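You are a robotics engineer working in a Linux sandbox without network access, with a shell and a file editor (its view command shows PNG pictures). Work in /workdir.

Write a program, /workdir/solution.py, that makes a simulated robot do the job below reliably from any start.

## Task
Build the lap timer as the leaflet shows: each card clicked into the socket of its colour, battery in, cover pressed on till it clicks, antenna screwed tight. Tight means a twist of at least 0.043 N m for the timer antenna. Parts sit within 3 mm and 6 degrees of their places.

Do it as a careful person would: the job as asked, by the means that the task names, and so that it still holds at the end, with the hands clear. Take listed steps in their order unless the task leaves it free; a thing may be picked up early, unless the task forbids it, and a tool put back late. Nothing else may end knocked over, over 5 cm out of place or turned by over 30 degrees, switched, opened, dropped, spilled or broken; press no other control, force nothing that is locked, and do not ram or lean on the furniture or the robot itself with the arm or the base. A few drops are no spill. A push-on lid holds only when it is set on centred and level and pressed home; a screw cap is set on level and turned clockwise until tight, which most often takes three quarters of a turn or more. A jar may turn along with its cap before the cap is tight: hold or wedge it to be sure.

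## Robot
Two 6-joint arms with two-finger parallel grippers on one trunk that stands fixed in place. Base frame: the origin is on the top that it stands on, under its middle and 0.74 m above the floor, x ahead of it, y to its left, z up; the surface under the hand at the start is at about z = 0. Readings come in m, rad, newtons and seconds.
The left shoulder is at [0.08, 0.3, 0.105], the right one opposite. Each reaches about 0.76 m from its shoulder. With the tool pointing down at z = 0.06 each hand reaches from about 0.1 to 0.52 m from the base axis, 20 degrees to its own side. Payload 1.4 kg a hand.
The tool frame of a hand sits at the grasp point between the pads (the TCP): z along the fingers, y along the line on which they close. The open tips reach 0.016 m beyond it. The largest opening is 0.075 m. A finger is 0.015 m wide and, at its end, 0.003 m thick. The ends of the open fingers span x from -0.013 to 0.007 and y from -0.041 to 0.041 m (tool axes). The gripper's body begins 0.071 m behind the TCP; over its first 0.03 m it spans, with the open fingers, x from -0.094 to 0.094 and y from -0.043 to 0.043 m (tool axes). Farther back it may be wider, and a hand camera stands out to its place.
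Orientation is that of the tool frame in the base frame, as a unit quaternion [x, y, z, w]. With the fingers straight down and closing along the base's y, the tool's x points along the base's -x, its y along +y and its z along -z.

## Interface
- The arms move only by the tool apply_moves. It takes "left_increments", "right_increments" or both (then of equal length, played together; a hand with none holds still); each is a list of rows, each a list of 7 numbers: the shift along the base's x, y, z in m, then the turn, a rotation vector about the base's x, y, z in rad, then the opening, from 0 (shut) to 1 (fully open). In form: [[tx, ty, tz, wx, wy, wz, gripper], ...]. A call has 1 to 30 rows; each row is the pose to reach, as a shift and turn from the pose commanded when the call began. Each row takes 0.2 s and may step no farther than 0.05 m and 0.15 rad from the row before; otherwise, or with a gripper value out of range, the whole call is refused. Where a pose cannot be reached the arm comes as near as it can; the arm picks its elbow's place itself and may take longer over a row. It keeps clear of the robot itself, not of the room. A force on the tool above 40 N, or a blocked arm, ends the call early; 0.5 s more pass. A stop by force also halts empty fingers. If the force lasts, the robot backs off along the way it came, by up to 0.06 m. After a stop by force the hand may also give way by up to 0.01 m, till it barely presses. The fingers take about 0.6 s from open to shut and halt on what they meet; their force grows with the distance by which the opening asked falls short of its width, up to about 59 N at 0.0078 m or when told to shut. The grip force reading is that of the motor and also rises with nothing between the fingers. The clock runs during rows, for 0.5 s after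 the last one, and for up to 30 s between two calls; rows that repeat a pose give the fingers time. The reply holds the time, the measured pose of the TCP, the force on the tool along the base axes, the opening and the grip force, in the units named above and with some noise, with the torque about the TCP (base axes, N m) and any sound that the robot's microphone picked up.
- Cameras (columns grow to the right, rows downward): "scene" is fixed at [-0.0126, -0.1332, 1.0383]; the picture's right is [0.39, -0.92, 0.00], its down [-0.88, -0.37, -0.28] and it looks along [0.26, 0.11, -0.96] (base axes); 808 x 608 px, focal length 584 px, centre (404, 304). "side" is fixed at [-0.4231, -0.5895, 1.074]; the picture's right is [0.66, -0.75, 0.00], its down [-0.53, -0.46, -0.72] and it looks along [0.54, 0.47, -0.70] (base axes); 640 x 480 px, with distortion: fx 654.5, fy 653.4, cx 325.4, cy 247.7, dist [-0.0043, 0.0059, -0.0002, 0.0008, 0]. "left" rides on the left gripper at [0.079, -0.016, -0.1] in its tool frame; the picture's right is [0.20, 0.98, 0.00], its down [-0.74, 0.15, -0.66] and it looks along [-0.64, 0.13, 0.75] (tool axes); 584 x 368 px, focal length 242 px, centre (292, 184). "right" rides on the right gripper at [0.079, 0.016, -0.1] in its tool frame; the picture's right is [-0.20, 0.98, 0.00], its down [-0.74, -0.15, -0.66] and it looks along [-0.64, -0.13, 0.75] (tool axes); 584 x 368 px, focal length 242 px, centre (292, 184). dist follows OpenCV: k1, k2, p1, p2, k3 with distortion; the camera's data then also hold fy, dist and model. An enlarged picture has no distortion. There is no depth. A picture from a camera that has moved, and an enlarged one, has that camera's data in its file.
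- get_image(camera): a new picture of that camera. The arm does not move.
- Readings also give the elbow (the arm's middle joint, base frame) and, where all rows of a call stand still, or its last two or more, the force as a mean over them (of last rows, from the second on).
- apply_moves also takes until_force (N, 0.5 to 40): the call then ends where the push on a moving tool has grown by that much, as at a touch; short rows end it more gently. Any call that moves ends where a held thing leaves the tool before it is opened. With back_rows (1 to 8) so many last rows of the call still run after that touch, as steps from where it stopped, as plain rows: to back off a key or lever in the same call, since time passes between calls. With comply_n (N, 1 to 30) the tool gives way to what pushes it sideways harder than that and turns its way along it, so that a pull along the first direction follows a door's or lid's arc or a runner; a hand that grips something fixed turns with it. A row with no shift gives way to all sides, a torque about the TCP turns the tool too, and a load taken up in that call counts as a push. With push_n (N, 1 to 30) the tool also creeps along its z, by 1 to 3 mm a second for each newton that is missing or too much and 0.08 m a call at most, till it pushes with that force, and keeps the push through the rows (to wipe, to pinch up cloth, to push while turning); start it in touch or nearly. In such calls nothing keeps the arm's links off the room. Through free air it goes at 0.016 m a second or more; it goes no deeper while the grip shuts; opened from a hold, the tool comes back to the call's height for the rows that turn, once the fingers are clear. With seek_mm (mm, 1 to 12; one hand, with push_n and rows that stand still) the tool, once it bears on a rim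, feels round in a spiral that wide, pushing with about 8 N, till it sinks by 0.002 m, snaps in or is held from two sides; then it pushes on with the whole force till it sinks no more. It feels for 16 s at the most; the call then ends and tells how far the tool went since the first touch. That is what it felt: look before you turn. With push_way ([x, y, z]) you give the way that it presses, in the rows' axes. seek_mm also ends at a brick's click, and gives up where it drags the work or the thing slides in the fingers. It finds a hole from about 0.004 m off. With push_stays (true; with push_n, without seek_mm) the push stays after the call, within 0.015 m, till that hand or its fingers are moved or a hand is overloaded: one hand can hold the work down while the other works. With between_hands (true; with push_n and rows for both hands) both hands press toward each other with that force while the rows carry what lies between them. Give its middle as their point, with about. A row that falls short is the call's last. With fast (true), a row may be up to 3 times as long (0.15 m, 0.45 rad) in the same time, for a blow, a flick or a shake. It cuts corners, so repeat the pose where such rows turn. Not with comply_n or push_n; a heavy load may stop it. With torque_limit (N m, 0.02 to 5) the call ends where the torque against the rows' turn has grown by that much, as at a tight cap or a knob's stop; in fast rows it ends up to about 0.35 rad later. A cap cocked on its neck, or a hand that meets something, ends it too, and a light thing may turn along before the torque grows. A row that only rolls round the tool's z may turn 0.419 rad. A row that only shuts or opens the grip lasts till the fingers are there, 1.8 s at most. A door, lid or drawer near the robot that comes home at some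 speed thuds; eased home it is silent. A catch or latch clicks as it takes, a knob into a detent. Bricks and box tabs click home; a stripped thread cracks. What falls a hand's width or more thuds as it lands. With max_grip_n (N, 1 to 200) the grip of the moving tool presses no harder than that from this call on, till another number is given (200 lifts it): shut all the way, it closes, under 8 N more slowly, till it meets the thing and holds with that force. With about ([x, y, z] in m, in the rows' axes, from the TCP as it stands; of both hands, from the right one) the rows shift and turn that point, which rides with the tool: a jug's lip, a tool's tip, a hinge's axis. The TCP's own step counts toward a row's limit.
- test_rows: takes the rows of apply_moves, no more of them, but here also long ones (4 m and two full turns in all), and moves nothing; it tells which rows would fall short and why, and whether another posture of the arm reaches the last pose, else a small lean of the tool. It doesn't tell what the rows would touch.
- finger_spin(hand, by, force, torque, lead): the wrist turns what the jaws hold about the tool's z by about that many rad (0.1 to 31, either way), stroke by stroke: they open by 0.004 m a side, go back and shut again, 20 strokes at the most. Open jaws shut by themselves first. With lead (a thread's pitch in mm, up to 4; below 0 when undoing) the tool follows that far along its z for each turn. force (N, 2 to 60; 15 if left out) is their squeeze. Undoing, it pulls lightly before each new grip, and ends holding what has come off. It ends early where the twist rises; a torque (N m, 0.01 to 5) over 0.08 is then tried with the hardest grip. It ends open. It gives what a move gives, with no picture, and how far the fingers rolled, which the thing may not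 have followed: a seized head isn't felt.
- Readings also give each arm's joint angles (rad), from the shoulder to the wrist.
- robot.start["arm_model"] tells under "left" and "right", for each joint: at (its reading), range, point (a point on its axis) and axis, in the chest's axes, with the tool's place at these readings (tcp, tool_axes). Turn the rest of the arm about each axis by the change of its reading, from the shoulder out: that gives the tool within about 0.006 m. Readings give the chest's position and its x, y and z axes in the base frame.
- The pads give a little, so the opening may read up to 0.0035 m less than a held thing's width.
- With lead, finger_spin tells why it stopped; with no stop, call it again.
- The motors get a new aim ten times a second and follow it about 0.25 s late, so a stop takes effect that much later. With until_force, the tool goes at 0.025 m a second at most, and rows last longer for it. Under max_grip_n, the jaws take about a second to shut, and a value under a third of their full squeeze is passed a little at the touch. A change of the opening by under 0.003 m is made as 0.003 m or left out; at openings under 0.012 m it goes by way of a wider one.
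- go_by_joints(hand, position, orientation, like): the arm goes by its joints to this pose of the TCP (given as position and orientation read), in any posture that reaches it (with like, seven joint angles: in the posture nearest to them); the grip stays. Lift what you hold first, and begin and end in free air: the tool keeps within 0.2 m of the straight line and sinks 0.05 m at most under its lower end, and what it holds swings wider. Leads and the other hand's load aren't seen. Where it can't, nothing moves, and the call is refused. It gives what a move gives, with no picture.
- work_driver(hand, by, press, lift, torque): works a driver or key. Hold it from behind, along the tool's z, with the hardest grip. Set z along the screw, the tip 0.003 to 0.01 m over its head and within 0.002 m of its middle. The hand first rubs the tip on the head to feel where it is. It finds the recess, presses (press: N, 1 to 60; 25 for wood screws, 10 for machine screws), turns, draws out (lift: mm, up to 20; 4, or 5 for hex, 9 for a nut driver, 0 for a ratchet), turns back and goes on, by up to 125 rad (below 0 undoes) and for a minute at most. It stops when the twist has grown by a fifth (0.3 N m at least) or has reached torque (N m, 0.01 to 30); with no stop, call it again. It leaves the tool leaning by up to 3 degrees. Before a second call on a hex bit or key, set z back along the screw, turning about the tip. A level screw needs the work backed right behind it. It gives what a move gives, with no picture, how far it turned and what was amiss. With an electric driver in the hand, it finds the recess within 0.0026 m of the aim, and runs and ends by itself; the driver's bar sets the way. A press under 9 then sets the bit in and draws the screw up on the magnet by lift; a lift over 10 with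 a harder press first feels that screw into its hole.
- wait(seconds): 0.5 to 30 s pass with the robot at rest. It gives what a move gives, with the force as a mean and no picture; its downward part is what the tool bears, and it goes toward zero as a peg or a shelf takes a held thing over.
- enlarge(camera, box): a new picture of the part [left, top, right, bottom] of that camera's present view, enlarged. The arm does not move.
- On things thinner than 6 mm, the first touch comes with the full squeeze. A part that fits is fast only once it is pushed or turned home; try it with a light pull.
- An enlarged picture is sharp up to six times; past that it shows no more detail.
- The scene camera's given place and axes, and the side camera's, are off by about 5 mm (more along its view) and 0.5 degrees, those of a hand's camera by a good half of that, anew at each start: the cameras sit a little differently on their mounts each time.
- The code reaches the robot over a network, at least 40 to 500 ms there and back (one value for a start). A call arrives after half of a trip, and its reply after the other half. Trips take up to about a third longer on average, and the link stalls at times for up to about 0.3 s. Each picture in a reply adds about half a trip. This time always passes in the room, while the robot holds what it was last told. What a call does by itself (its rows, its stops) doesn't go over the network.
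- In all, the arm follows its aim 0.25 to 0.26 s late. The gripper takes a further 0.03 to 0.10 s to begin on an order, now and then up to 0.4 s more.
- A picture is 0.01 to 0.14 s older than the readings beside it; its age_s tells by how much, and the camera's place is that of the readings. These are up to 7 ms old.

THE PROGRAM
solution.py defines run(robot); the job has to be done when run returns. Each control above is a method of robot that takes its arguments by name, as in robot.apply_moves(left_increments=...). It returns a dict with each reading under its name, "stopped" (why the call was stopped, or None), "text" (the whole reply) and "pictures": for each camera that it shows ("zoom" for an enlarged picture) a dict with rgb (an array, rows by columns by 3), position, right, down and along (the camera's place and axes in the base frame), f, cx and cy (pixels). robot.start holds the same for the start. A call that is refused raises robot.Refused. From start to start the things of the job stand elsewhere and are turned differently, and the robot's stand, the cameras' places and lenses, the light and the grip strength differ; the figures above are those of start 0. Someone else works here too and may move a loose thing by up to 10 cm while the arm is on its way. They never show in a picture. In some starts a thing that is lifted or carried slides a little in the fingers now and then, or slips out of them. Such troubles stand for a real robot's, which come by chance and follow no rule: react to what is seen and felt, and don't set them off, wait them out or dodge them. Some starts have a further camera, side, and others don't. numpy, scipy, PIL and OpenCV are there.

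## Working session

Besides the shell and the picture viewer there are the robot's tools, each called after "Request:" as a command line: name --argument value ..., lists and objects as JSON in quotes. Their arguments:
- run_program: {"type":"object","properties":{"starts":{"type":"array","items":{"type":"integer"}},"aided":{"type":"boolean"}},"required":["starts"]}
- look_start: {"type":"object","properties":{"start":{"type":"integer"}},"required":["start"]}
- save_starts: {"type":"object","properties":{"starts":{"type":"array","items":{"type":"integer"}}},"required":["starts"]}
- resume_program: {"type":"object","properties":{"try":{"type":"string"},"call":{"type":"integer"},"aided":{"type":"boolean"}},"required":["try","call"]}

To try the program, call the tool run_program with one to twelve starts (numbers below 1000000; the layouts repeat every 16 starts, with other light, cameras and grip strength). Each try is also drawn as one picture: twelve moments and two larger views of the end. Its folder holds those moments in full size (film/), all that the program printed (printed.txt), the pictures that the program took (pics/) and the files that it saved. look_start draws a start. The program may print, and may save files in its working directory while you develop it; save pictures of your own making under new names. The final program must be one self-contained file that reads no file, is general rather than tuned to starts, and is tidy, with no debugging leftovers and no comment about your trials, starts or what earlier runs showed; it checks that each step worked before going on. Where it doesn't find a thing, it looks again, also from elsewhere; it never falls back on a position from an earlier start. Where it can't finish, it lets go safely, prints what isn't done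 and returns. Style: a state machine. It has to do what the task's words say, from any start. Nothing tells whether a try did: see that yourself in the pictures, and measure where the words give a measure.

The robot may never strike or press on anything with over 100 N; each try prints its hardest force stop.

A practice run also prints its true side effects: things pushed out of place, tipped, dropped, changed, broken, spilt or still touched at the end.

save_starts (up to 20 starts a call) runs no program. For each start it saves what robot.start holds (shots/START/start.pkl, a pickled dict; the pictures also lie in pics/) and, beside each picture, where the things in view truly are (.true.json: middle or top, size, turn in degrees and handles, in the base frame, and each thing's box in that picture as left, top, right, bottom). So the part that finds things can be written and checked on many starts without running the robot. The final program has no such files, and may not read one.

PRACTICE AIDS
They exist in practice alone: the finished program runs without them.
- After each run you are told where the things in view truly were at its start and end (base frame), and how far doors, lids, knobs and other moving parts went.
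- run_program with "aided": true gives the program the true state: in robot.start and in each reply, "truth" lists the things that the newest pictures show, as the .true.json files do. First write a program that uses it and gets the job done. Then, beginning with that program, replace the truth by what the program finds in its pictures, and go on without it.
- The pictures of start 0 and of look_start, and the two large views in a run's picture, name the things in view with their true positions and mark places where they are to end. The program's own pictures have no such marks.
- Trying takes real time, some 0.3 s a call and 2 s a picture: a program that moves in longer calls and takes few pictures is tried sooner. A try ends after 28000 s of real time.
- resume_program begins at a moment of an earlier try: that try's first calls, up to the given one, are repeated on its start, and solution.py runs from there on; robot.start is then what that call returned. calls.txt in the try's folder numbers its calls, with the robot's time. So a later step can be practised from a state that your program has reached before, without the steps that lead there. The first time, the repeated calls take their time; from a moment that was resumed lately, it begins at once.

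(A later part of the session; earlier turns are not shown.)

Request:
run_program --starts '[15,3,7,9,0,5,10,12]'

```text
start 15: the program ran to its end; ended at 1032 s after 564 calls; force stops 0; side effects: none; picture: runs/020_start15/film.png
truly, at the start (base frame, m): timer battery middle [0.354, 0.024, 0.011], turned -36.0 degrees; red receiver card middle [0.428, 0.123, 0.006], turned 94.0 degrees; yellow receiver card middle [0.438, 0.206, 0.006], turned 116.0 degrees; green receiver card middle [0.151, 0.193, 0.006], turned -155.0 degrees; blue receiver card middle [0.353, 0.442, 0.006], turned -144.0 degrees; white controller card middle [0.273, 0.11, 0.006], turned -72.0 degrees; timer cover middle [0.128, -0.006, 0.019], turned 85.0 degrees; timer antenna middle [0.336, 0.362, 0.045], turned -94.0 degrees; black thumb nut middle [0.275, -0.32, 0.11], turned -90.0 degrees; card holder middle [0.33, 0.266, 0.007], turned -94.0 degrees; propeller guard middle [0.275, -0.238, 0.111], turned -90.0 degrees; spinner nut middle [0.275, -0.238, 0.086], turned -90.0 degrees; broken red propeller middle [0.284, -0.232, 0.071], turned -145.0 degrees; black thumb nut middle [0.275, -0.156, 0.11], turned -90.0 degrees; thrust rig leaflet middle [0.574, -0.37, 0.133], turned -90.0 degrees; lap timer leaflet middle [0.584, 0.167, 0.133], turned -90.0 degrees
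truly, at the end (base frame, m): timer battery middle [0.245, 0.216, 0.024], turned -91.0 degrees; red receiver card middle [0.245, 0.358, 0.032], turned -91.0 degrees; yellow receiver card middle [0.245, 0.332, 0.032], turned -90.0 degrees; green receiver card middle [0.245, 0.306, 0.032], turned -90.0 degrees; blue receiver card middle [0.245, 0.28, 0.032], turned -89.0 degrees; white controller card middle [0.245, 0.254, 0.032], turned -89.0 degrees; timer cover middle [0.245, 0.282, 0.037], turned 90.0 degrees; timer antenna middle [0.245, 0.401, 0.063], turned 175.0 degrees; black thumb nut middle [0.275, -0.32, 0.11], turned -90.0 degrees; green test propeller middle [0.222, -0.545, 0.023], turned -90.0 degrees; propeller guard middle [0.275, -0.238, 0.111], turned -90.0 degrees; propeller peg middle [0.222, -0.545, 0.013], turned -90.0 degrees; spinner nut middle [0.275, -0.238, 0.086], turned -90.0 degrees; broken red propeller middle [0.284, -0.232, 0.071], turned -145.0 degrees; scrap tray middle [0.34, -0.56, 0.015], turned -90.0 degrees; black thumb nut middle [0.275, -0.156, 0.11], turned -90.0 degrees
Trying again, as the yellow card slipped from the right hand.
The lap timer is built.

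start 3: the program ran to its end; ended at 141 s after 84 calls; force stops 0; side effects: none; picture: runs/020_start3/film.png
truly, at the start (base frame, m): timer battery middle [0.143, -0.039, 0.011], turned 80.0 degrees; red receiver card middle [0.354, 0.147, 0.006], turned 87.0 degrees; yellow receiver card middle [0.254, 0.461, 0.006], turned 6.0 degrees; green receiver card middle [0.344, 0.224, 0.012], turned 3.0 degrees; blue receiver card middle [0.044, 0.17, 0.006], turned 171.0 degrees; white controller card middle [0.381, 0.486, 0.006], turned 156.0 degrees; timer cover middle [0.322, 0.076, 0.019], turned -6.0 degrees; timer antenna middle [0.372, 0.397, 0.045], turned -89.0 degrees; card holder middle [0.374, 0.301, 0.007], turned -89.0 degrees; black thumb nut middle [0.275, -0.32, 0.11], turned -90.0 degrees; propeller guard middle [0.275, -0.238, 0.111], turned -90.0 degrees; spinner nut middle [0.275, -0.238, 0.086], turned -90.0 degrees; broken red propeller middle [0.284, -0.232, 0.071], turned -145.0 degrees; black thumb nut middle [0.275, -0.156, 0.11], turned -90.0 degrees; thrust rig leaflet middle [0.574, -0.37, 0.133], turned -90.0 degrees; lap timer leaflet middle [0.574, 0.2, 0.133], turned -90.0 degrees
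truly, at the end (base frame, m): timer battery middle [0.143, -0.039, 0.011], turned 80.0 degrees; red receiver card middle [0.354, 0.147, 0.006], turned 87.0 degrees; yellow receiver card middle [0.254, 0.461, 0.006], turned 6.0 degrees; green receiver card middle [0.344, 0.224, 0.012], turned 3.0 degrees; blue receiver card middle [0.044, 0.17, 0.006], turned 171.0 degrees; white controller card middle [0.381, 0.486, 0.006], turned 156.0 degrees; timer cover middle [0.322, 0.076, 0.019], turned -6.0 degrees; timer antenna middle [0.372, 0.397, 0.045], turned -89.0 degrees; black thumb nut middle [0.275, -0.32, 0.11], turned -90.0 degrees; green test propeller middle [0.222, -0.545, 0.023], turned -90.0 degrees; propeller peg middle [0.222, -0.545, 0.013], turned -90.0 degrees; propeller guard middle [0.275, -0.238, 0.111], turned -90.0 degrees; spinner nut middle [0.275, -0.238, 0.086], turned -90.0 degrees; broken red propeller middle [0.284, -0.232, 0.071], turned -145.0 degrees; scrap tray middle [0.34, -0.56, 0.015], turned -90.0 degrees; card holder middle [0.374, 0.301, 0.007], turned -89.0 degrees
Trying again, as no hand can get at the red card.
Trying again, as no hand can get at the red card.
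Trying again, as no hand can get at the red card.
Trying again, as no hand can get at the red card.
Trying again, as no hand can get at the red card.
Trying again, as no hand can get at the red card.
Trying again, as no hand can get at the red card.
Trying again, as no hand can get at the red card.
Trying again, as no hand can get at the red card.
Trying again, as no hand can get at the red card.
Not fitted: red card, yellow card, green card, blue card, white card, battery, cover, antenna.

start 7: the program ran to its end; ended at 1135 s after 537 calls; force stops 0; side effects: none; picture: runs/020_start7/film.png
truly, at the start (base frame, m): timer battery middle [0.114, 0.003, 0.011], turned 45.0 degrees; red receiver card middle [0.271, -0.011, 0.006], turned -53.0 degrees; yellow receiver card middle [0.427, 0.144, 0.006], turned -67.0 degrees; green receiver card middle [0.191, 0.308, 0.008], turned 169.0 degrees; blue receiver card middle [0.398, -0.007, 0.006], turned -65.0 degrees; white controller card middle [0.394, 0.057, 0.006], turned 178.0 degrees; timer cover middle [0.238, 0.095, 0.019], turned -7.0 degrees; timer antenna middle [0.344, 0.393, 0.045], turned -72.0 degrees; card holder middle [0.374, 0.301, 0.007], turned -72.0 degrees; black thumb nut middle [0.275, -0.32, 0.11], turned -90.0 degrees; propeller guard middle [0.275, -0.238, 0.111], turned -90.0 degrees; broken red propeller middle [0.284, -0.232, 0.071], turned -145.0 degrees; black thumb nut middle [0.275, -0.156, 0.11], turned -90.0 degrees; thrust rig leaflet middle [0.574, -0.37, 0.133], turned -90.0 degrees; lap timer leaflet middle [0.572, 0.158, 0.133], turned -93.0 degrees; scrap tray middle [0.34, -0.56, 0.015], turned -90.0 degrees
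truly, at the end (base frame, m): timer battery middle [0.245, 0.216, 0.024], turned -90.0 degrees; red receiver card middle [0.244, 0.358, 0.032], turned -91.0 degrees; yellow receiver card middle [0.245, 0.332, 0.032], turned -90.0 degrees; green receiver card middle [0.245, 0.306, 0.032], turned -91.0 degrees; blue receiver card middle [0.245, 0.28, 0.032], turned -90.0 degrees; white controller card middle [0.245, 0.254, 0.032], turned -90.0 degrees; timer cover middle [0.245, 0.282, 0.037], turned -90.0 degrees; timer antenna middle [0.245, 0.401, 0.063], turned -79.0 degrees; black thumb nut middle [0.275, -0.32, 0.11], turned -90.0 degrees; green test propeller middle [0.222, -0.545, 0.023], turned -90.0 degrees; propeller guard middle [0.275, -0.238, 0.111], turned -90.0 degrees; broken red propeller middle [0.284, -0.232, 0.071], turned -145.0 degrees; scrap tray middle [0.34, -0.56, 0.015], turned -90.0 degrees; card holder middle [0.374, 0.301, 0.007], turned -72.0 degrees; black thumb nut middle [0.275, -0.156, 0.11], turned -90.0 degrees; thrust rig leaflet middle [0.574, -0.37, 0.133], turned -90.0 degrees
Trying again, as the left hand is blocked.
Trying again, as the left hand does not see the white card.
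Trying again, as the left hand does not see the white card.
Trying again, as the battery did not go home.
The lap timer is built.

start 9: the program ran to its end; ended at 1183 s after 586 calls; force stops 0; side effects: none; picture: runs/020_start9/film.png
truly, at the start (base frame, m): timer battery middle [0.309, -0.232, 0.011], turned 170.0 degrees; red receiver card middle [0.374, 0.144, 0.006], turned -20.0 degrees; yellow receiver card middle [0.259, -0.075, 0.006], turned 114.0 degrees; green receiver card middle [0.334, -0.093, 0.006], turned -4.0 degrees; blue receiver card middle [0.315, 0.011, 0.006], turned 159.0 degrees; white controller card middle [0.178, 0.004, 0.01], turned -90.0 degrees; timer cover middle [0.298, -0.158, 0.019], turned 0.0 degrees; timer antenna middle [0.303, 0.261, 0.045], turned -89.0 degrees; black thumb nut middle [0.225, -0.306, 0.11], turned -90.0 degrees; propeller guard middle [0.225, -0.388, 0.111], turned -90.0 degrees; broken red propeller middle [0.234, -0.382, 0.071], turned -145.0 degrees; spinner nut middle [0.225, -0.388, 0.086], turned -90.0 degrees; card holder middle [0.305, 0.165, 0.007], turned -89.0 degrees; thrust rig leaflet middle [0.524, -0.52, 0.133], turned -90.0 degrees; lap timer leaflet middle [0.53, 0.057, 0.133], turned -90.0 degrees; scrap tray middle [0.29, -0.71, 0.015], turned -90.0 degrees
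truly, at the end (base frame, m): timer battery middle [0.195, 0.066, 0.024], turned -91.0 degrees; red receiver card middle [0.195, 0.209, 0.032], turned -91.0 degrees; yellow receiver card middle [0.195, 0.183, 0.032], turned -90.0 degrees; green receiver card middle [0.195, 0.157, 0.032], turned -90.0 degrees; blue receiver card middle [0.195, 0.13, 0.032], turned -90.0 degrees; white controller card middle [0.195, 0.104, 0.032], turned -90.0 degrees; timer cover middle [0.195, 0.132, 0.037], turned 90.0 degrees; timer antenna middle [0.382, 0.09, 0.041], turned -146.0 degrees; black thumb nut middle [0.225, -0.47, 0.11], turned -90.0 degrees; propeller guard middle [0.225, -0.388, 0.111], turned -90.0 degrees; spinner nut middle [0.225, -0.388, 0.086], turned -90.0 degrees; broken red propeller middle [0.234, -0.382, 0.071], turned -145.0 degrees; black thumb nut middle [0.225, -0.306, 0.11], turned -90.0 degrees; green test propeller middle [0.172, -0.695, 0.023], turned -90.0 degrees; propeller peg middle [0.172, -0.695, 0.013], turned -90.0 degrees; scrap tray middle [0.29, -0.71, 0.015], turned -90.0 degrees
Trying again, as the battery did not go home.
Trying again, as the battery did not go home.
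Trying again, as the left hand has no room where it should go.
Trying again, as the left hand has no room where it should go.
Trying again, as the left hand has no room where it should go.
Trying again, as the left hand has no room where it should go.
Trying again, as the left hand has no room where it should go.
Trying again, as the left hand has no room where it should go.
Trying again, as the left hand has no room where it should go.
Trying again, as the left hand has no room where it should go.
Trying again, as the left hand has no room where it should go.
Trying again, as the left hand has no room where it should go.
Not fitted: antenna.

start 0: the program ran to its end; ended at 1444 s after 822 calls; force stops 1, the hardest at 40 N; side effects: none; picture: runs/020_start0/film.png
truly, at the start (base frame, m): timer battery middle [0.121, -0.086, 0.011], turned -23.0 degrees; red receiver card middle [0.483, 0.148, 0.006], turned 73.0 degrees; yellow receiver card middle [0.321, -0.065, 0.006], turned -164.0 degrees; green receiver card middle [0.352, 0.17, 0.006], turned -78.0 degrees; blue receiver card middle [0.416, 0.297, 0.006], turned -104.0 degrees; white controller card middle [0.258, -0.033, 0.006], turned -81.0 degrees; timer cover middle [0.426, -0.189, 0.019], turned 151.0 degrees; timer antenna middle [0.412, 0.232, 0.045], turned -90.0 degrees; black thumb nut middle [0.325, -0.306, 0.11], turned -90.0 degrees; propeller guard middle [0.325, -0.388, 0.111], turned -90.0 degrees; spinner nut middle [0.325, -0.388, 0.086], turned -90.0 degrees; broken red propeller middle [0.334, -0.382, 0.071], turned -145.0 degrees; black thumb nut middle [0.325, -0.47, 0.11], turned -90.0 degrees; card holder middle [0.412, 0.136, 0.007], turned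 -90.0 degrees; lap timer leaflet middle [0.628, 0.122, 0.133], turned -91.0 degrees; thrust rig leaflet middle [0.624, -0.52, 0.133], turned -90.0 degrees
truly, at the end (base frame, m): timer battery middle [0.121, -0.086, 0.011], turned -23.0 degrees; red receiver card middle [0.295, 0.209, 0.032], turned -90.0 degrees; yellow receiver card middle [0.295, 0.182, 0.032], turned -90.0 degrees; green receiver card middle [0.201, 0.097, 0.015], turned 87.0 degrees; blue receiver card middle [0.416, 0.297, 0.006], turned -104.0 degrees; white controller card middle [0.258, -0.033, 0.006], turned -81.0 degrees; timer cover middle [0.426, -0.189, 0.019], turned 151.0 degrees; timer antenna middle [0.413, 0.232, 0.045], turned -90.0 degrees; black thumb nut middle [0.325, -0.47, 0.11], turned -90.0 degrees; propeller guard middle [0.325, -0.388, 0.111], turned -90.0 degrees; spinner nut middle [0.325, -0.388, 0.086], turned -90.0 degrees; broken red propeller middle [0.334, -0.382, 0.071], turned -145.0 degrees; black thumb nut middle [0.325, -0.306, 0.11], turned -90.0 degrees; green test propeller middle [0.272, -0.695, 0.023], turned -90.0 degrees; propeller peg middle [0.272, -0.695, 0.013], turned -90.0 degrees; scrap tray middle [0.39, -0.71, 0.015], turned -90.0 degrees
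Trying again, as the left hand is blocked.
Trying again, as the right hand missed the green card.
Trying again, as the green card is not in sight.
Trying again, as the green card is not in sight.
Trying again, as the green card is not in sight.
Trying again, as the green card is not in sight.
Trying again, as the green card is not in sight.
Trying again, as the green card is not in sight.
Trying again, as the green card is not in sight.
Trying again, as no hand can get at the green card.
Not fitted: green card, blue card, white card, battery, cover, antenna.

start 5: the program ran to its end; ended at 1001 s after 572 calls; force stops 0; side effects: none; picture: runs/020_start5/film.png
truly, at the start (base frame, m): timer battery middle [0.026, -0.106, 0.011], turned -39.0 degrees; red receiver card middle [0.271, 0.001, 0.006], turned -128.0 degrees; yellow receiver card middle [0.383, 0.092, 0.006], turned 80.0 degrees; green receiver card middle [0.238, 0.303, 0.006], turned -106.0 degrees; blue receiver card middle [0.269, 0.13, 0.008], turned -174.0 degrees; white controller card middle [0.341, -0.033, 0.006], turned 67.0 degrees; timer cover middle [0.214, -0.136, 0.019], turned 129.0 degrees; timer antenna middle [0.296, 0.227, 0.045], turned -84.0 degrees; black thumb nut middle [0.225, -0.306, 0.11], turned -90.0 degrees; propeller guard middle [0.225, -0.388, 0.111], turned -90.0 degrees; broken red propeller middle [0.234, -0.382, 0.071], turned -145.0 degrees; card holder middle [0.306, 0.131, 0.007], turned -84.0 degrees; black thumb nut middle [0.225, -0.47, 0.11], turned -90.0 degrees; thrust rig leaflet middle [0.524, -0.52, 0.133], turned -90.0 degrees; lap timer leaflet middle [0.524, 0.05, 0.133], turned -90.0 degrees; scrap tray middle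 [0.29, -0.71, 0.015], turned -90.0 degrees
truly, at the end (base frame, m): timer battery middle [0.195, 0.065, 0.024], turned 90.0 degrees; red receiver card middle [0.195, 0.208, 0.032], turned -90.0 degrees; yellow receiver card middle [0.195, 0.183, 0.032], turned -90.0 degrees; green receiver card middle [0.195, 0.157, 0.032], turned -90.0 degrees; blue receiver card middle [0.195, 0.131, 0.032], turned -90.0 degrees; white controller card middle [0.195, 0.104, 0.032], turned -90.0 degrees; timer cover middle [0.195, 0.132, 0.037], turned 90.0 degrees; timer antenna middle [0.374, 0.201, 0.041], turned -128.0 degrees; black thumb nut middle [0.225, -0.47, 0.11], turned -90.0 degrees; propeller guard middle [0.225, -0.388, 0.111], turned -90.0 degrees; spinner nut middle [0.225, -0.388, 0.086], turned -90.0 degrees; broken red propeller middle [0.234, -0.382, 0.071], turned -145.0 degrees; black thumb nut middle [0.225, -0.306, 0.11], turned -90.0 degrees; green test propeller middle [0.172, -0.695, 0.023], turned -90.0 degrees; propeller peg middle [0.172, -0.695, 0.013], turned -90.0 degrees; thrust rig leaflet middle [0.524, -0.52, 0.133], turned -90.0 degrees
Trying again, as the battery did not go home.
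Trying again, as the battery did not go home.
Trying again, as the left hand has no room where it should go.
Trying again, as the left hand has no room where it should go.
Trying again, as the left hand has no room where it should go.
Trying again, as the left hand has no room where it should go.
Trying again, as the left hand has no room where it should go.
Trying again, as the left hand has no room where it should go.
Trying again, as the left hand has no room where it should go.
Trying again, as the left hand has no room where it should go.
Trying again, as the left hand has no room where it should go.
Trying again, as the left hand has no room where it should go.
Not fitted: antenna.

start 10: the program ran to its end; ended at 1308 s after 618 calls; force stops 0; side effects: none; picture: runs/020_start10/film.png
truly, at the start (base frame, m): timer battery middle [0.152, -0.071, 0.011], turned 101.0 degrees; red receiver card middle [0.339, 0.298, 0.006], turned 87.0 degrees; yellow receiver card middle [0.24, -0.061, 0.006], turned -49.0 degrees; green receiver card middle [0.183, 0.344, 0.006], turned -102.0 degrees; blue receiver card middle [0.355, -0.041, 0.006], turned -133.0 degrees; white controller card middle [0.275, 0.163, 0.008], turned 172.0 degrees; timer cover middle [0.306, -0.184, 0.019], turned 12.0 degrees; timer antenna middle [0.325, 0.231, 0.045], turned -98.0 degrees; black thumb nut middle [0.225, -0.306, 0.11], turned -90.0 degrees; propeller guard middle [0.225, -0.388, 0.111], turned -90.0 degrees; broken red propeller middle [0.234, -0.382, 0.071], turned -145.0 degrees; spinner nut middle [0.225, -0.388, 0.086], turned -90.0 degrees; card holder middle [0.312, 0.136, 0.007], turned -98.0 degrees; thrust rig leaflet middle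 [0.524, -0.52, 0.133], turned -90.0 degrees; lap timer leaflet middle [0.532, 0.053, 0.133], turned -91.0 degrees; scrap tray middle [0.29, -0.71, 0.015], turned -90.0 degrees
truly, at the end (base frame, m): timer battery middle [0.196, 0.065, 0.024], turned 90.0 degrees; red receiver card middle [0.195, 0.209, 0.032], turned -90.0 degrees; yellow receiver card middle [0.195, 0.183, 0.032], turned -90.0 degrees; green receiver card middle [0.195, 0.157, 0.032], turned -90.0 degrees; blue receiver card middle [0.195, 0.131, 0.032], turned -90.0 degrees; timer cover middle [0.195, 0.132, 0.037], turned -90.0 degrees; timer antenna middle [0.195, 0.251, 0.063], turned -108.0 degrees; black thumb nut middle [0.225, -0.47, 0.11], turned -90.0 degrees; propeller guard middle [0.225, -0.388, 0.111], turned -90.0 degrees; spinner nut middle [0.225, -0.388, 0.086], turned -90.0 degrees; broken red propeller middle [0.234, -0.382, 0.071], turned -145.0 degrees; black thumb nut middle [0.225, -0.306, 0.11], turned -90.0 degrees; green test propeller middle [0.172, -0.695, 0.023], turned -90.0 degrees; propeller peg middle [0.172, -0.695, 0.013], turned -90.0 degrees; scrap tray middle [0.29, -0.71, 0.015], turned -90.0 degrees; thrust rig leaflet middle [0.524, -0.52, 0.133], turned -90.0 degrees
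Trying again, as the left hand has no room where it should go.
Trying again, as the left hand has no room where it should go.
Trying again, as the blue card slipped from the left hand.
Trying again, as the battery slipped from the left hand.
Trying again, as the cover slipped from the right hand.
Trying again, as the cover did not go home.
The lap timer is built.

start 12: the program ran to its end; ended at 1150 s after 522 calls; force stops 0; side effects: none; picture: runs/020_start12/film.png
truly, at the start (base frame, m): timer battery middle [0.286, -0.131, 0.011], turned 85.0 degrees; red receiver card middle [0.209, 0.1, 0.006], turned 45.0 degrees; yellow receiver card middle [0.128, 0.077, 0.006], turned 27.0 degrees; green receiver card middle [0.372, 0.264, 0.006], turned -17.0 degrees; blue receiver card middle [0.401, -0.001, 0.006], turned 158.0 degrees; white controller card middle [0.266, -0.044, 0.006], turned -77.0 degrees; timer cover middle [0.412, -0.23, 0.019], turned 165.0 degrees; timer antenna middle [0.424, 0.269, 0.045], turned -102.0 degrees; black thumb nut middle [0.325, -0.306, 0.11], turned -90.0 degrees; propeller guard middle [0.325, -0.388, 0.111], turned -90.0 degrees; broken red propeller middle [0.334, -0.382, 0.071], turned -145.0 degrees; card holder middle [0.404, 0.175, 0.007], turned -102.0 degrees; black thumb nut middle [0.325, -0.47, 0.11], turned -90.0 degrees; lap timer leaflet middle [0.595, 0.101, 0.133], turned -87.0 degrees; thrust rig leaflet middle [0.624, -0.52, 0.133], turned -90.0 degrees; scrap tray middle [0.39, -0.71, 0.015], turned -90.0 degrees
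truly, at the end (base frame, m): timer battery middle [0.295, 0.066, 0.024], turned 90.0 degrees; red receiver card middle [0.295, 0.208, 0.032], turned -90.0 degrees; yellow receiver card middle [0.295, 0.182, 0.032], turned -90.0 degrees; green receiver card middle [0.295, 0.156, 0.032], turned -90.0 degrees; blue receiver card middle [0.295, 0.13, 0.032], turned -90.0 degrees; white controller card middle [0.295, 0.104, 0.032], turned -90.0 degrees; timer cover middle [0.295, 0.132, 0.037], turned 90.0 degrees; timer antenna middle [0.295, 0.251, 0.063], turned 8.0 degrees; black thumb nut middle [0.325, -0.47, 0.11], turned -90.0 degrees; propeller guard middle [0.325, -0.388, 0.111], turned -90.0 degrees; broken red propeller middle [0.334, -0.382, 0.071], turned -145.0 degrees; black thumb nut middle [0.325, -0.306, 0.11], turned -90.0 degrees; green test propeller middle [0.272, -0.695, 0.023], turned -90.0 degrees; propeller peg middle [0.272, -0.695, 0.013], turned -90.0 degrees; scrap tray middle [0.39, -0.71, 0.015], turned -90.0 degrees; card holder middle [0.404, 0.175, 0.007], turned -102.0 degrees
Trying again, as the left hand is blocked.
The lap timer is built.
```

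```bash
cd /workdir; for d in runs/020_*; do echo "== $d"; grep -E '!!|^CHOOSE|end real|^FINISH' $d/log.txt | cut -c1-150; done
```

```text
== runs/020_start0
CHOOSE  call=59 t=81 real=141
CHOOSE red card call=123 t=181 real=235
CHOOSE yellow card call=190 t=287 real=328
  !! Blocked('the left hand is blocked')
  !! Trouble('the right hand missed the green card')
  !! Trouble('the green card is not in sight')
  !! Trouble('the green card is not in sight')
  !! Trouble('the green card is not in sight')
  !! Trouble('the green card is not in sight')
  !! Trouble('the green card is not in sight')
  !! Trouble('the green card is not in sight')
  !! Trouble('the green card is not in sight')
  !! Trouble('no hand can get at the green card')
FINISH green card call=821 t=1430 real=1891
end real 1893
== runs/020_start10
CHOOSE  call=62 t=103 real=167
  !! Trouble('the left hand has no room where it should go')
  !! Trouble('the left hand has no room where it should go')
CHOOSE red card call=124 t=211 real=274
CHOOSE yellow card call=169 t=287 real=343
CHOOSE green card call=233 t=401 real=441
  !! Trouble('the blue card slipped from the left hand')
CHOOSE blue card call=327 t=578 real=609
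CHOOSE white card call=393 t=695 real=724
  !! Trouble('the battery slipped from the left hand')
CHOOSE battery call=445 t=792 real=813
  !! Trouble('the cover slipped from the right hand')
  !! Trouble('the cover did not go home')
CHOOSE cover call=564 t=970 real=995
CHOOSE antenna call=616 t=1300 real=1273
FINISH antenna call=616 t=1300 real=1273
end real 1277
== runs/020_start12
CHOOSE  call=69 t=122 real=182
CHOOSE red card call=110 t=201 real=259
CHOOSE yellow card call=151 t=281 real=332
CHOOSE green card call=213 t=401 real=430
CHOOSE blue card call=279 t=530 real=553
CHOOSE white card call=334 t=622 real=647
CHOOSE battery call=371 t=694 real=707
CHOOSE cover call=424 t=789 real=799
  !! Blocked('the left hand is blocked')
CHOOSE antenna call=520 t=1141 real=1085
FINISH antenna call=520 t=1141 real=1085
end real 1090
== runs/020_start15
CHOOSE  call=70 t=98 real=167
CHOOSE red card call=131 t=202 real=264
  !! Trouble('the yellow card slipped from the right hand')
CHOOSE yellow card call=225 t=350 real=388
CHOOSE green card call=281 t=448 real=474
CHOOSE blue card call=341 t=548 real=578
CHOOSE white card call=406 t=654 real=681
CHOOSE battery call=442 t=716 real=742
CHOOSE cover call=513 t=822 real=858
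CHOOSE antenna call=562 t=1025 real=1008
FINISH antenna call=562 t=1025 real=1008
end real 1012
== runs/020_start3
CHOOSE  call=61 t=108 real=163
  !! Trouble('no hand can get at the red card')
  !! Trouble('no hand can get at the red card')
  !! Trouble('no hand can get at the red card')
  !! Trouble('no hand can get at the red card')
  !! Trouble('no hand can get at the red card')
  !! Trouble('no hand can get at the red card')
  !! Trouble('no hand can get at the red card')
  !! Trouble('no hand can get at the red card')
  !! Trouble('no hand can get at the red card')
  !! Trouble('no hand can get at the red card')
FINISH red card call=84 t=118 real=214
end real 214
== runs/020_start5
CHOOSE  call=59 t=86 real=157
CHOOSE red card call=116 t=179 real=249
CHOOSE yellow card call=176 t=280 real=342
CHOOSE green card call=234 t=375 real=423
CHOOSE blue card call=296 t=477 real=528
CHOOSE white card call=358 t=579 real=635
  !! Trouble('the battery did not go home')
  !! Trouble('the battery did not go home')
CHOOSE battery call=464 t=757 real=807
CHOOSE cover call=505 t=816 real=878
  !! Trouble('the left hand has no room where it should go')
  !! Trouble('the left hand has no room where it should go')
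  !! Trouble('the left hand has no room where it should go')
  !! Trouble('the left hand has no room where it should go')
  !! Trouble('the left hand has no room where it should go')
  !! Trouble('the left hand has no room where it should go')
  !! Trouble('the left hand has no room where it should go')
  !! Trouble('the left hand has no room where it should go')
  !! Trouble('the left hand has no room where it should go')
  !! Trouble('the left hand has no room where it should go')
FINISH antenna call=565 t=984 real=1098
end real 1120
== runs/020_start7
CHOOSE  call=55 t=90 real=137
CHOOSE red card call=101 t=167 real=215
CHOOSE yellow card call=161 t=271 real=303
  !! Blocked('the left hand is blocked')
CHOOSE green card call=252 t=433 real=426
CHOOSE blue card call=312 t=541 real=527
  !! Trouble('the left hand does not see the white card')
  !! Trouble('the left hand does not see the white card')
CHOOSE white card call=395 t=690 real=667
  !! Trouble('the battery did not go home')
CHOOSE battery call=449 t=794 real=770
CHOOSE cover call=483 t=854 real=843
CHOOSE antenna call=535 t=1126 real=1039
FINISH antenna call=535 t=1126 real=1039
end real 1044
== runs/020_start9
CHOOSE  call=82 t=151 real=211
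CHOOSE red card call=137 t=272 real=309
CHOOSE yellow card call=180 t=360 real=376
CHOOSE green card call=243 t=498 real=491
CHOOSE blue card call=288 t=584 real=574
CHOOSE white card call=336 t=677 real=655
  !! Trouble('the battery did not go home')
  !! Trouble('the battery did not go home')
CHOOSE battery call=437 t=884 real=840
CHOOSE cover call=519 t=1024 real=970
  !! Trouble('the left hand has no room where it should go')
  !! Trouble('the left hand has no room where it should go')
  !! Trouble('the left hand has no room where it should go')
  !! Trouble('the left hand has no room where it should go')
  !! Trouble('the left hand has no room where it should go')
  !! Trouble('the left hand has no room where it should go')
  !! Trouble('the left hand has no room where it should go')
  !! Trouble('the left hand has no room where it should go')
  !! Trouble('the left hand has no room where it should go')
  !! Trouble('the left hand has no room where it should go')
FINISH antenna call=579 t=1162 real=1129
end real 1149
```

```bash
cd /workdir; for n in 5 7 9 10 12 15; do echo "== $n"; awk '/^ALIGN battery/,/^CHOOSE/' runs/020_start$n/log.txt | grep -v "timer q" | cut -c1-170; done
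```

```text
== 5
ALIGN battery call=388 t=640 real=686
      fit#131 [126] battery q 0.76 n 68 moved [-0.4 -0.2 -1.7 -0.3 -1.5  0.1] at [184.9  62.   67.8] 0.4s
      fit#134 [127, 128] battery q 0.63 n 103 moved [-0.5  0.   0.5 -0.4  0.   0.2] at [184.   63.3  39.6] 1.7s
PRESS battery call=401 t=663 real=714
   tucked [ 1.   0.2  9.  -0.3  0.   0.2] [0.8, -1.9, 3.7]
   down [ 1.  -0.2  8.2  0.5 -0.1 -0.2] [1.2, -2.1, 10.3]
   pushed {'push_n': 12} [ 0.7 -0.2  7.8  0.6 -0.3 -0.1] [1.0, -2.6, 11.5]
   pushed {'push_n': 19} [ 0.6  0.2  7.1  0.9 -0.6 -0.1] [0.0, -1.4, 18.9]
  !! Trouble('the battery did not go home')
RECOVER battery call=407 t=678 real=727
ALIGN battery call=408 t=680 real=728
      fit#135 [129] battery q 0.83 n 74 moved [ 0.4 -0.  -0.1 -0.3  1.1 -0.2] at [184.7  62.5  66.9] 0.6s
      fit#138 [130, 131] battery q 0.62 n 99 moved [-0.4  0.   0.3 -0.1 -0.6  0.4] at [184.1  63.5  39.9] 1.7s
PRESS battery call=421 t=699 real=750
    note left 709.9 ['left hand out of reach, approached as far as the arm can: row 11 (row 11: the arm would meet the other arm; short by 0.003 m and 0.0 rad)'] None
   tucked [-2.1  0.7  9.6 -7.3  5.3  0.1] [0.5, -1.9, 3.0]
    note left 712.1 ['left hand out of reach, approached as far as the arm can: row 2 (row 2: the arm would meet the other arm; short by 0.003 m and 0.07 rad)'] None
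   down [-3.   0.5  9.7 -8.4  6.3 -0.3] [-0.3, 2.3, 1.8]
   pushed {'push_n': 12} [-2.   1.2  7.7 -8.4  5.9 -0. ] [1.5, -2.4, 12.6]
   pushed {'push_n': 19} [-2.2  1.2  7.  -8.2  5.8 -0.1] [1.4, -2.6, 18.1]
  !! Trouble('the battery did not go home')
RECOVER battery call=436 t=717 real=764
ALIGN battery call=437 t=719 real=765
      fit#139 [132] battery q 0.78 n 69 moved [ 0.6 -0.  -0.3 -0.2 -0.4 -0.5] at [184.1  61.1  69.3] 0.3s
      fit#142 [133, 134] battery q 0.61 n 97 moved [-0.7  0.   0.5 -0.1 -1.1  0.4] at [184.4  63.1  38.9] 1.5s
PRESS battery call=454 t=741 real=790
   tucked [ 0.1  1.9  2.8 -0.1  0.7 -0. ] [1.1, -3.3, -0.8]
   down [ 0.6  0.7  0.9  0.1 -0.4  0.2] [0.9, -1.3, -1.0]
   pushed {'push_n': 12} [ 0.6  0.5 -0.7  0.5 -0.9  0.1] [1.1, -2.6, 11.9]
    grip left 0.032 -> 0.0322 0.0
CHECK battery call=462 t=757 real=805
      fit#145 [135, 136] battery q 0.76 n 133 moved [ 0.  -0.4 -0.3  0.2 -0.2 -0.9] at [185.6  61.7  23.7] 0.1s
   check 0.7556818181818182 [ 0.  -0.4 -0.3  0.2 -0.2 -0.9]
CHOOSE battery call=464 t=757 real=807
== 7
ALIGN battery call=407 t=718 real=690
      fit#123 [121] battery q 0.72 n 63 moved [-0.5 -0.2  0.8 -0.7  0.7 -0. ] at [254.  211.6  71.1] 0.4s
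      fit#126 [122, 123] battery q 0.69 n 61 moved [-0.1 -0.1  0.1 -0.3  0.3 -0.2] at [255.6 211.7  38.8] 1.5s
PRESS battery call=418 t=744 real=724
    note left 750.5 ['left hand out of reach, approached as far as the arm can: row 11 (row 11: the arm would meet the other arm; short by 0.003 m and 0.0 rad)'] None
   tucked [ 0.1 -1.5  9.  -7.2  5.4  0.4] [1.7, -1.3, 0.8]
    note left 753.1 ['left hand out of reach, approached as far as the arm can: row 2 (row 2: the arm would meet the other arm; short by 0.004 m and 0.07 rad)'] None
   down [-2.7 -5.1 12.7 -9.   6.9  0.4] [-2.4, 1.5, 0.2]
    note left 754.0 ["left hand out of reach, approached as far as the arm can: row 1 (row 1: the arm would meet the robot's body; short by 0.0 m and 0.0 rad)"] None
   pushed {'push_n': 12} [-2.7 -5.1 12.6 -9.   6.9  0.4] [-1.0, 1.8, 0.1]
    note left 754.9 ["left hand out of reach, approached as far as the arm can: row 1 (row 1: the arm would meet the robot's body; short by 0.0 m and 0.0 rad)"] None
   pushed {'push_n': 19} [-2.4 -4.4 11.4 -9.   7.   0.4] [-0.8, 1.7, 2.6]
  !! Trouble('the battery did not go home')
RECOVER battery call=426 t=755 real=733
ALIGN battery call=427 t=756 real=734
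      fit#127 [124] battery q 0.72 n 63 moved [ 0.  -0.1 -0.1  0.6 -0.9  0.3] at [256.1 211.4  70.2] 0.5s
      fit#130 [125, 126] battery q 0.65 n 58 moved [-0.2  0.   0.4 -0.3  1.2  0. ] at [255.2 213.6  38.9] 0.8s
PRESS battery call=439 t=776 real=754
   tucked [ 0.2  0.9  3.6 -0.3  0.5  0.3] [2.3, -0.4, 0.5]
   down [ 0.  -0.   0.1 -0.  -0.3 -0.3] [0.2, 0.6, -0.5]
   pushed {'push_n': 12} [-0.5  1.  -1.8  0.6 -0.1 -0.5] [-0.1, -2.2, 13.5]
    grip left 0.032 -> 0.0323 0.0
CHECK battery call=447 t=794 real=768
      fit#133 [127, 128] battery q 0.81 n 86 moved [-1.2 -0.6  0.8  1.7 -0.8  0.4] at [255.5 214.9  24.8] 0.1s
   check 0.8113207547169812 [-1.2 -0.6  0.8  1.7 -0.8  0.4]
CHOOSE battery call=449 t=794 real=770
== 9
ALIGN battery call=364 t=741 real=709
      fit#139 [138] battery q 0.88 n 79 moved [-0.3 -0.   0.3 -0.1 -0.2 -0. ] at [194.5  70.9  70.2] 0.0s
      fit#142 [139, 140] battery q 0.64 n 95 moved [-0.5 -0.1  0.7  0.   0.7  0.1] at [192.5  72.6  39.5] 1.9s
PRESS battery call=377 t=767 real=732
   tucked [ 1.5  0.2  8.5 -0.5  0.3 -0.1] [-0.3, -2.0, 4.0]
   down [ 1.3  0.   7.7  0.2 -1.   0.1] [0.1, -0.5, 7.2]
   pushed {'push_n': 12} [ 0.9  0.2  7.1  0.5 -1.4  0.2] [0.0, -0.7, 11.2]
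   pushed {'push_n': 19} [ 0.   0.7  5.3  0.7 -1.4  0.2] [-0.9, 0.9, 18.3]
  !! Trouble('the battery did not go home')
RECOVER battery call=384 t=785 real=745
ALIGN battery call=385 t=787 real=746
      fit#143 [141] battery q 0.87 n 78 moved [ 0.9  0.1 -0.7 -0.5 -4.1 -0.2] at [193.8  71.6  67.9] 0.0s
      fit#146 [142, 143] battery q 0.66 n 92 moved [-0.7 -0.1  1.   0.2  1.   0.5] at [193.   71.9  39.7] 1.0s
PRESS battery call=403 t=818 real=774
   tucked [ 1.4  1.1  8.8 -0.5  0.1 -0. ] [1.0, -1.3, 3.5]
   down [ 1.3  0.5  7.7  0.6 -0.2 -0.1] [1.4, -2.1, 8.8]
   pushed {'push_n': 12} [ 1.2  0.4  7.1  0.9 -0.7 -0.1] [0.4, -0.7, 11.3]
   pushed {'push_n': 19} [ 0.1  0.8  5.2  1.1 -1.  -0.1] [-0.1, 0.2, 17.3]
  !! Trouble('the battery did not go home')
RECOVER battery call=411 t=838 real=790
ALIGN battery call=412 t=840 real=792
      fit#147 [144] battery q 0.83 n 74 moved [ 1.1  0.1 -1.1 -0.6 -4.  -0.3] at [194.3  70.6  67.8] 0.5s
      fit#150 [145, 146] battery q 0.68 n 98 moved [-0.7 -0.1  1.   0.3  0.5  0.1] at [193.2  70.8  40.2] 1.4s
PRESS battery call=427 t=866 real=819
   tucked [-0.5  0.9  2.9 -0.6  0.9  0.1] [0.4, -1.2, -0.7]
   down [-0.5  0.2  0.7  0.2 -0.   0. ] [1.4, -1.1, 0.7]
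   pushed {'push_n': 12} [-0.5  0.9 -1.1  1.  -0.7 -0. ] [0.8, -2.8, 10.5]
    grip left 0.032 -> 0.0324 0.1
CHECK battery call=435 t=884 real=836
      fit#153 [147, 148] battery q 0.65 n 75 moved [-0.3  0.2 -0.2 -0.1 -0.9 -0.8] at [194.   72.5  23.8] 1.7s
   check 0.6521739130434783 [-0.3  0.2 -0.2 -0.1 -0.9 -0.8]
CHOOSE battery call=437 t=884 real=840
== 10
ALIGN battery call=422 t=757 real=778
      fit#142 [141] battery q 0.72 n 73 moved [ 0.5  0.2  0.5 -0.2 -0.1  0.1] at [190.9  59.5  72.6] 0.3s
      fit#145 [142, 143] battery q 0.70 n 104 moved [-0.  -0.1 -0.2  0.6  0.4 -0.3] at [187.1  61.3  40.4] 0.1s
PRESS battery call=434 t=774 real=795
   tucked [ 0.6  0.2  3.   1.2 -0.6  0.2] [-0.2, -1.4, -1.5]
   down [ 0.7  0.5  0.1  0.  -0.4 -0. ] [1.8, -0.4, -0.4]
   pushed {'push_n': 12} [ 0.7  0.7 -1.6 -0.2  0.3  0. ] [0.4, -0.1, 12.7]
    grip left 0.032 -> 0.0322 0.3
CHECK battery call=443 t=792 real=811
      fit#148 [144, 145] battery q 0.90 n 119 moved [-1.  -0.6 -1.2  0.1  0.   0.1] at [187.4  60.9  22.8] 0.1s
   check 0.9015151515151515 [-1.  -0.6 -1.2  0.1  0.   0.1]
CHOOSE battery call=445 t=792 real=813
== 12
ALIGN battery call=346 t=653 real=670
      fit#121 [121] battery q 0.76 n 71 moved [ 0.9  0.4  0.9 -0.4 -0.9  0.4] at [298.2  71.2  70.2] 1.1s
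      fit#124 [122, 123] battery q 0.77 n 108 moved [ 0.1 -0.1 -0.1  0.8  0.4 -0.1] at [297.5  72.2  38.7] 0.2s
PRESS battery call=361 t=675 real=690
   tucked [-0.7  1.1  1.1  0.9 -0.5  0.1] [1.6, -1.7, -0.3]
   down [-0.1  0.7 -0.   0.1  0.  -0.1] [-0.9, -1.3, 0.6]
   pushed {'push_n': 12} [-0.1  0.8 -1.1 -0.5  0.5 -0.1] [0.0, -1.4, 10.2]
    grip left 0.032 -> 0.0323 0.1
CHECK battery call=369 t=694 real=705
      fit#127 [124, 125] battery q 0.71 n 125 moved [ 0.3 -0.3 -0.5  0.2 -0.4  0.1] at [297.6  71.   23.5] 0.2s
   check 0.7142857142857143 [ 0.3 -0.3 -0.5  0.2 -0.4  0.1]
CHOOSE battery call=371 t=694 real=707
== 15
ALIGN battery call=420 t=680 real=699
      fit#133 [133] battery q 0.74 n 70 moved [ 0.6  0.1  0.6  0.3  0.3 -0. ] at [251.  212.8  71.8] 0.4s
      fit#136 [134, 135] battery q 0.62 n 96 moved [ 0.4 -0.1  0.3  0.3  0.3  0.6] at [249.  214.5  39.9] 1.5s
PRESS battery call=431 t=698 real=726
   tucked [-1.   0.2  3.6  0.5 -0.1 -0. ] [0.3, -1.1, 0.5]
   down [-0.2  0.3 -0.3  0.1  0.  -0. ] [1.6, -1.0, 1.5]
   pushed {'push_n': 12} [-0.5  0.2 -1.  -0.1  0.2 -0.1] [0.6, -2.6, 12.5]
    grip left 0.032 -> 0.0322 0.1
CHECK battery call=440 t=716 real=740
      fit#139 [136, 137] battery q 0.75 n 147 moved [ 0.7  0.4 -0.5 -0.  -0.4 -1.2] at [250.3 213.8  23.5] 0.1s
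   check 0.7538461538461538 [ 0.7  0.4 -0.5 -0.  -0.4 -1.2]
CHOOSE battery call=442 t=716 real=742
```

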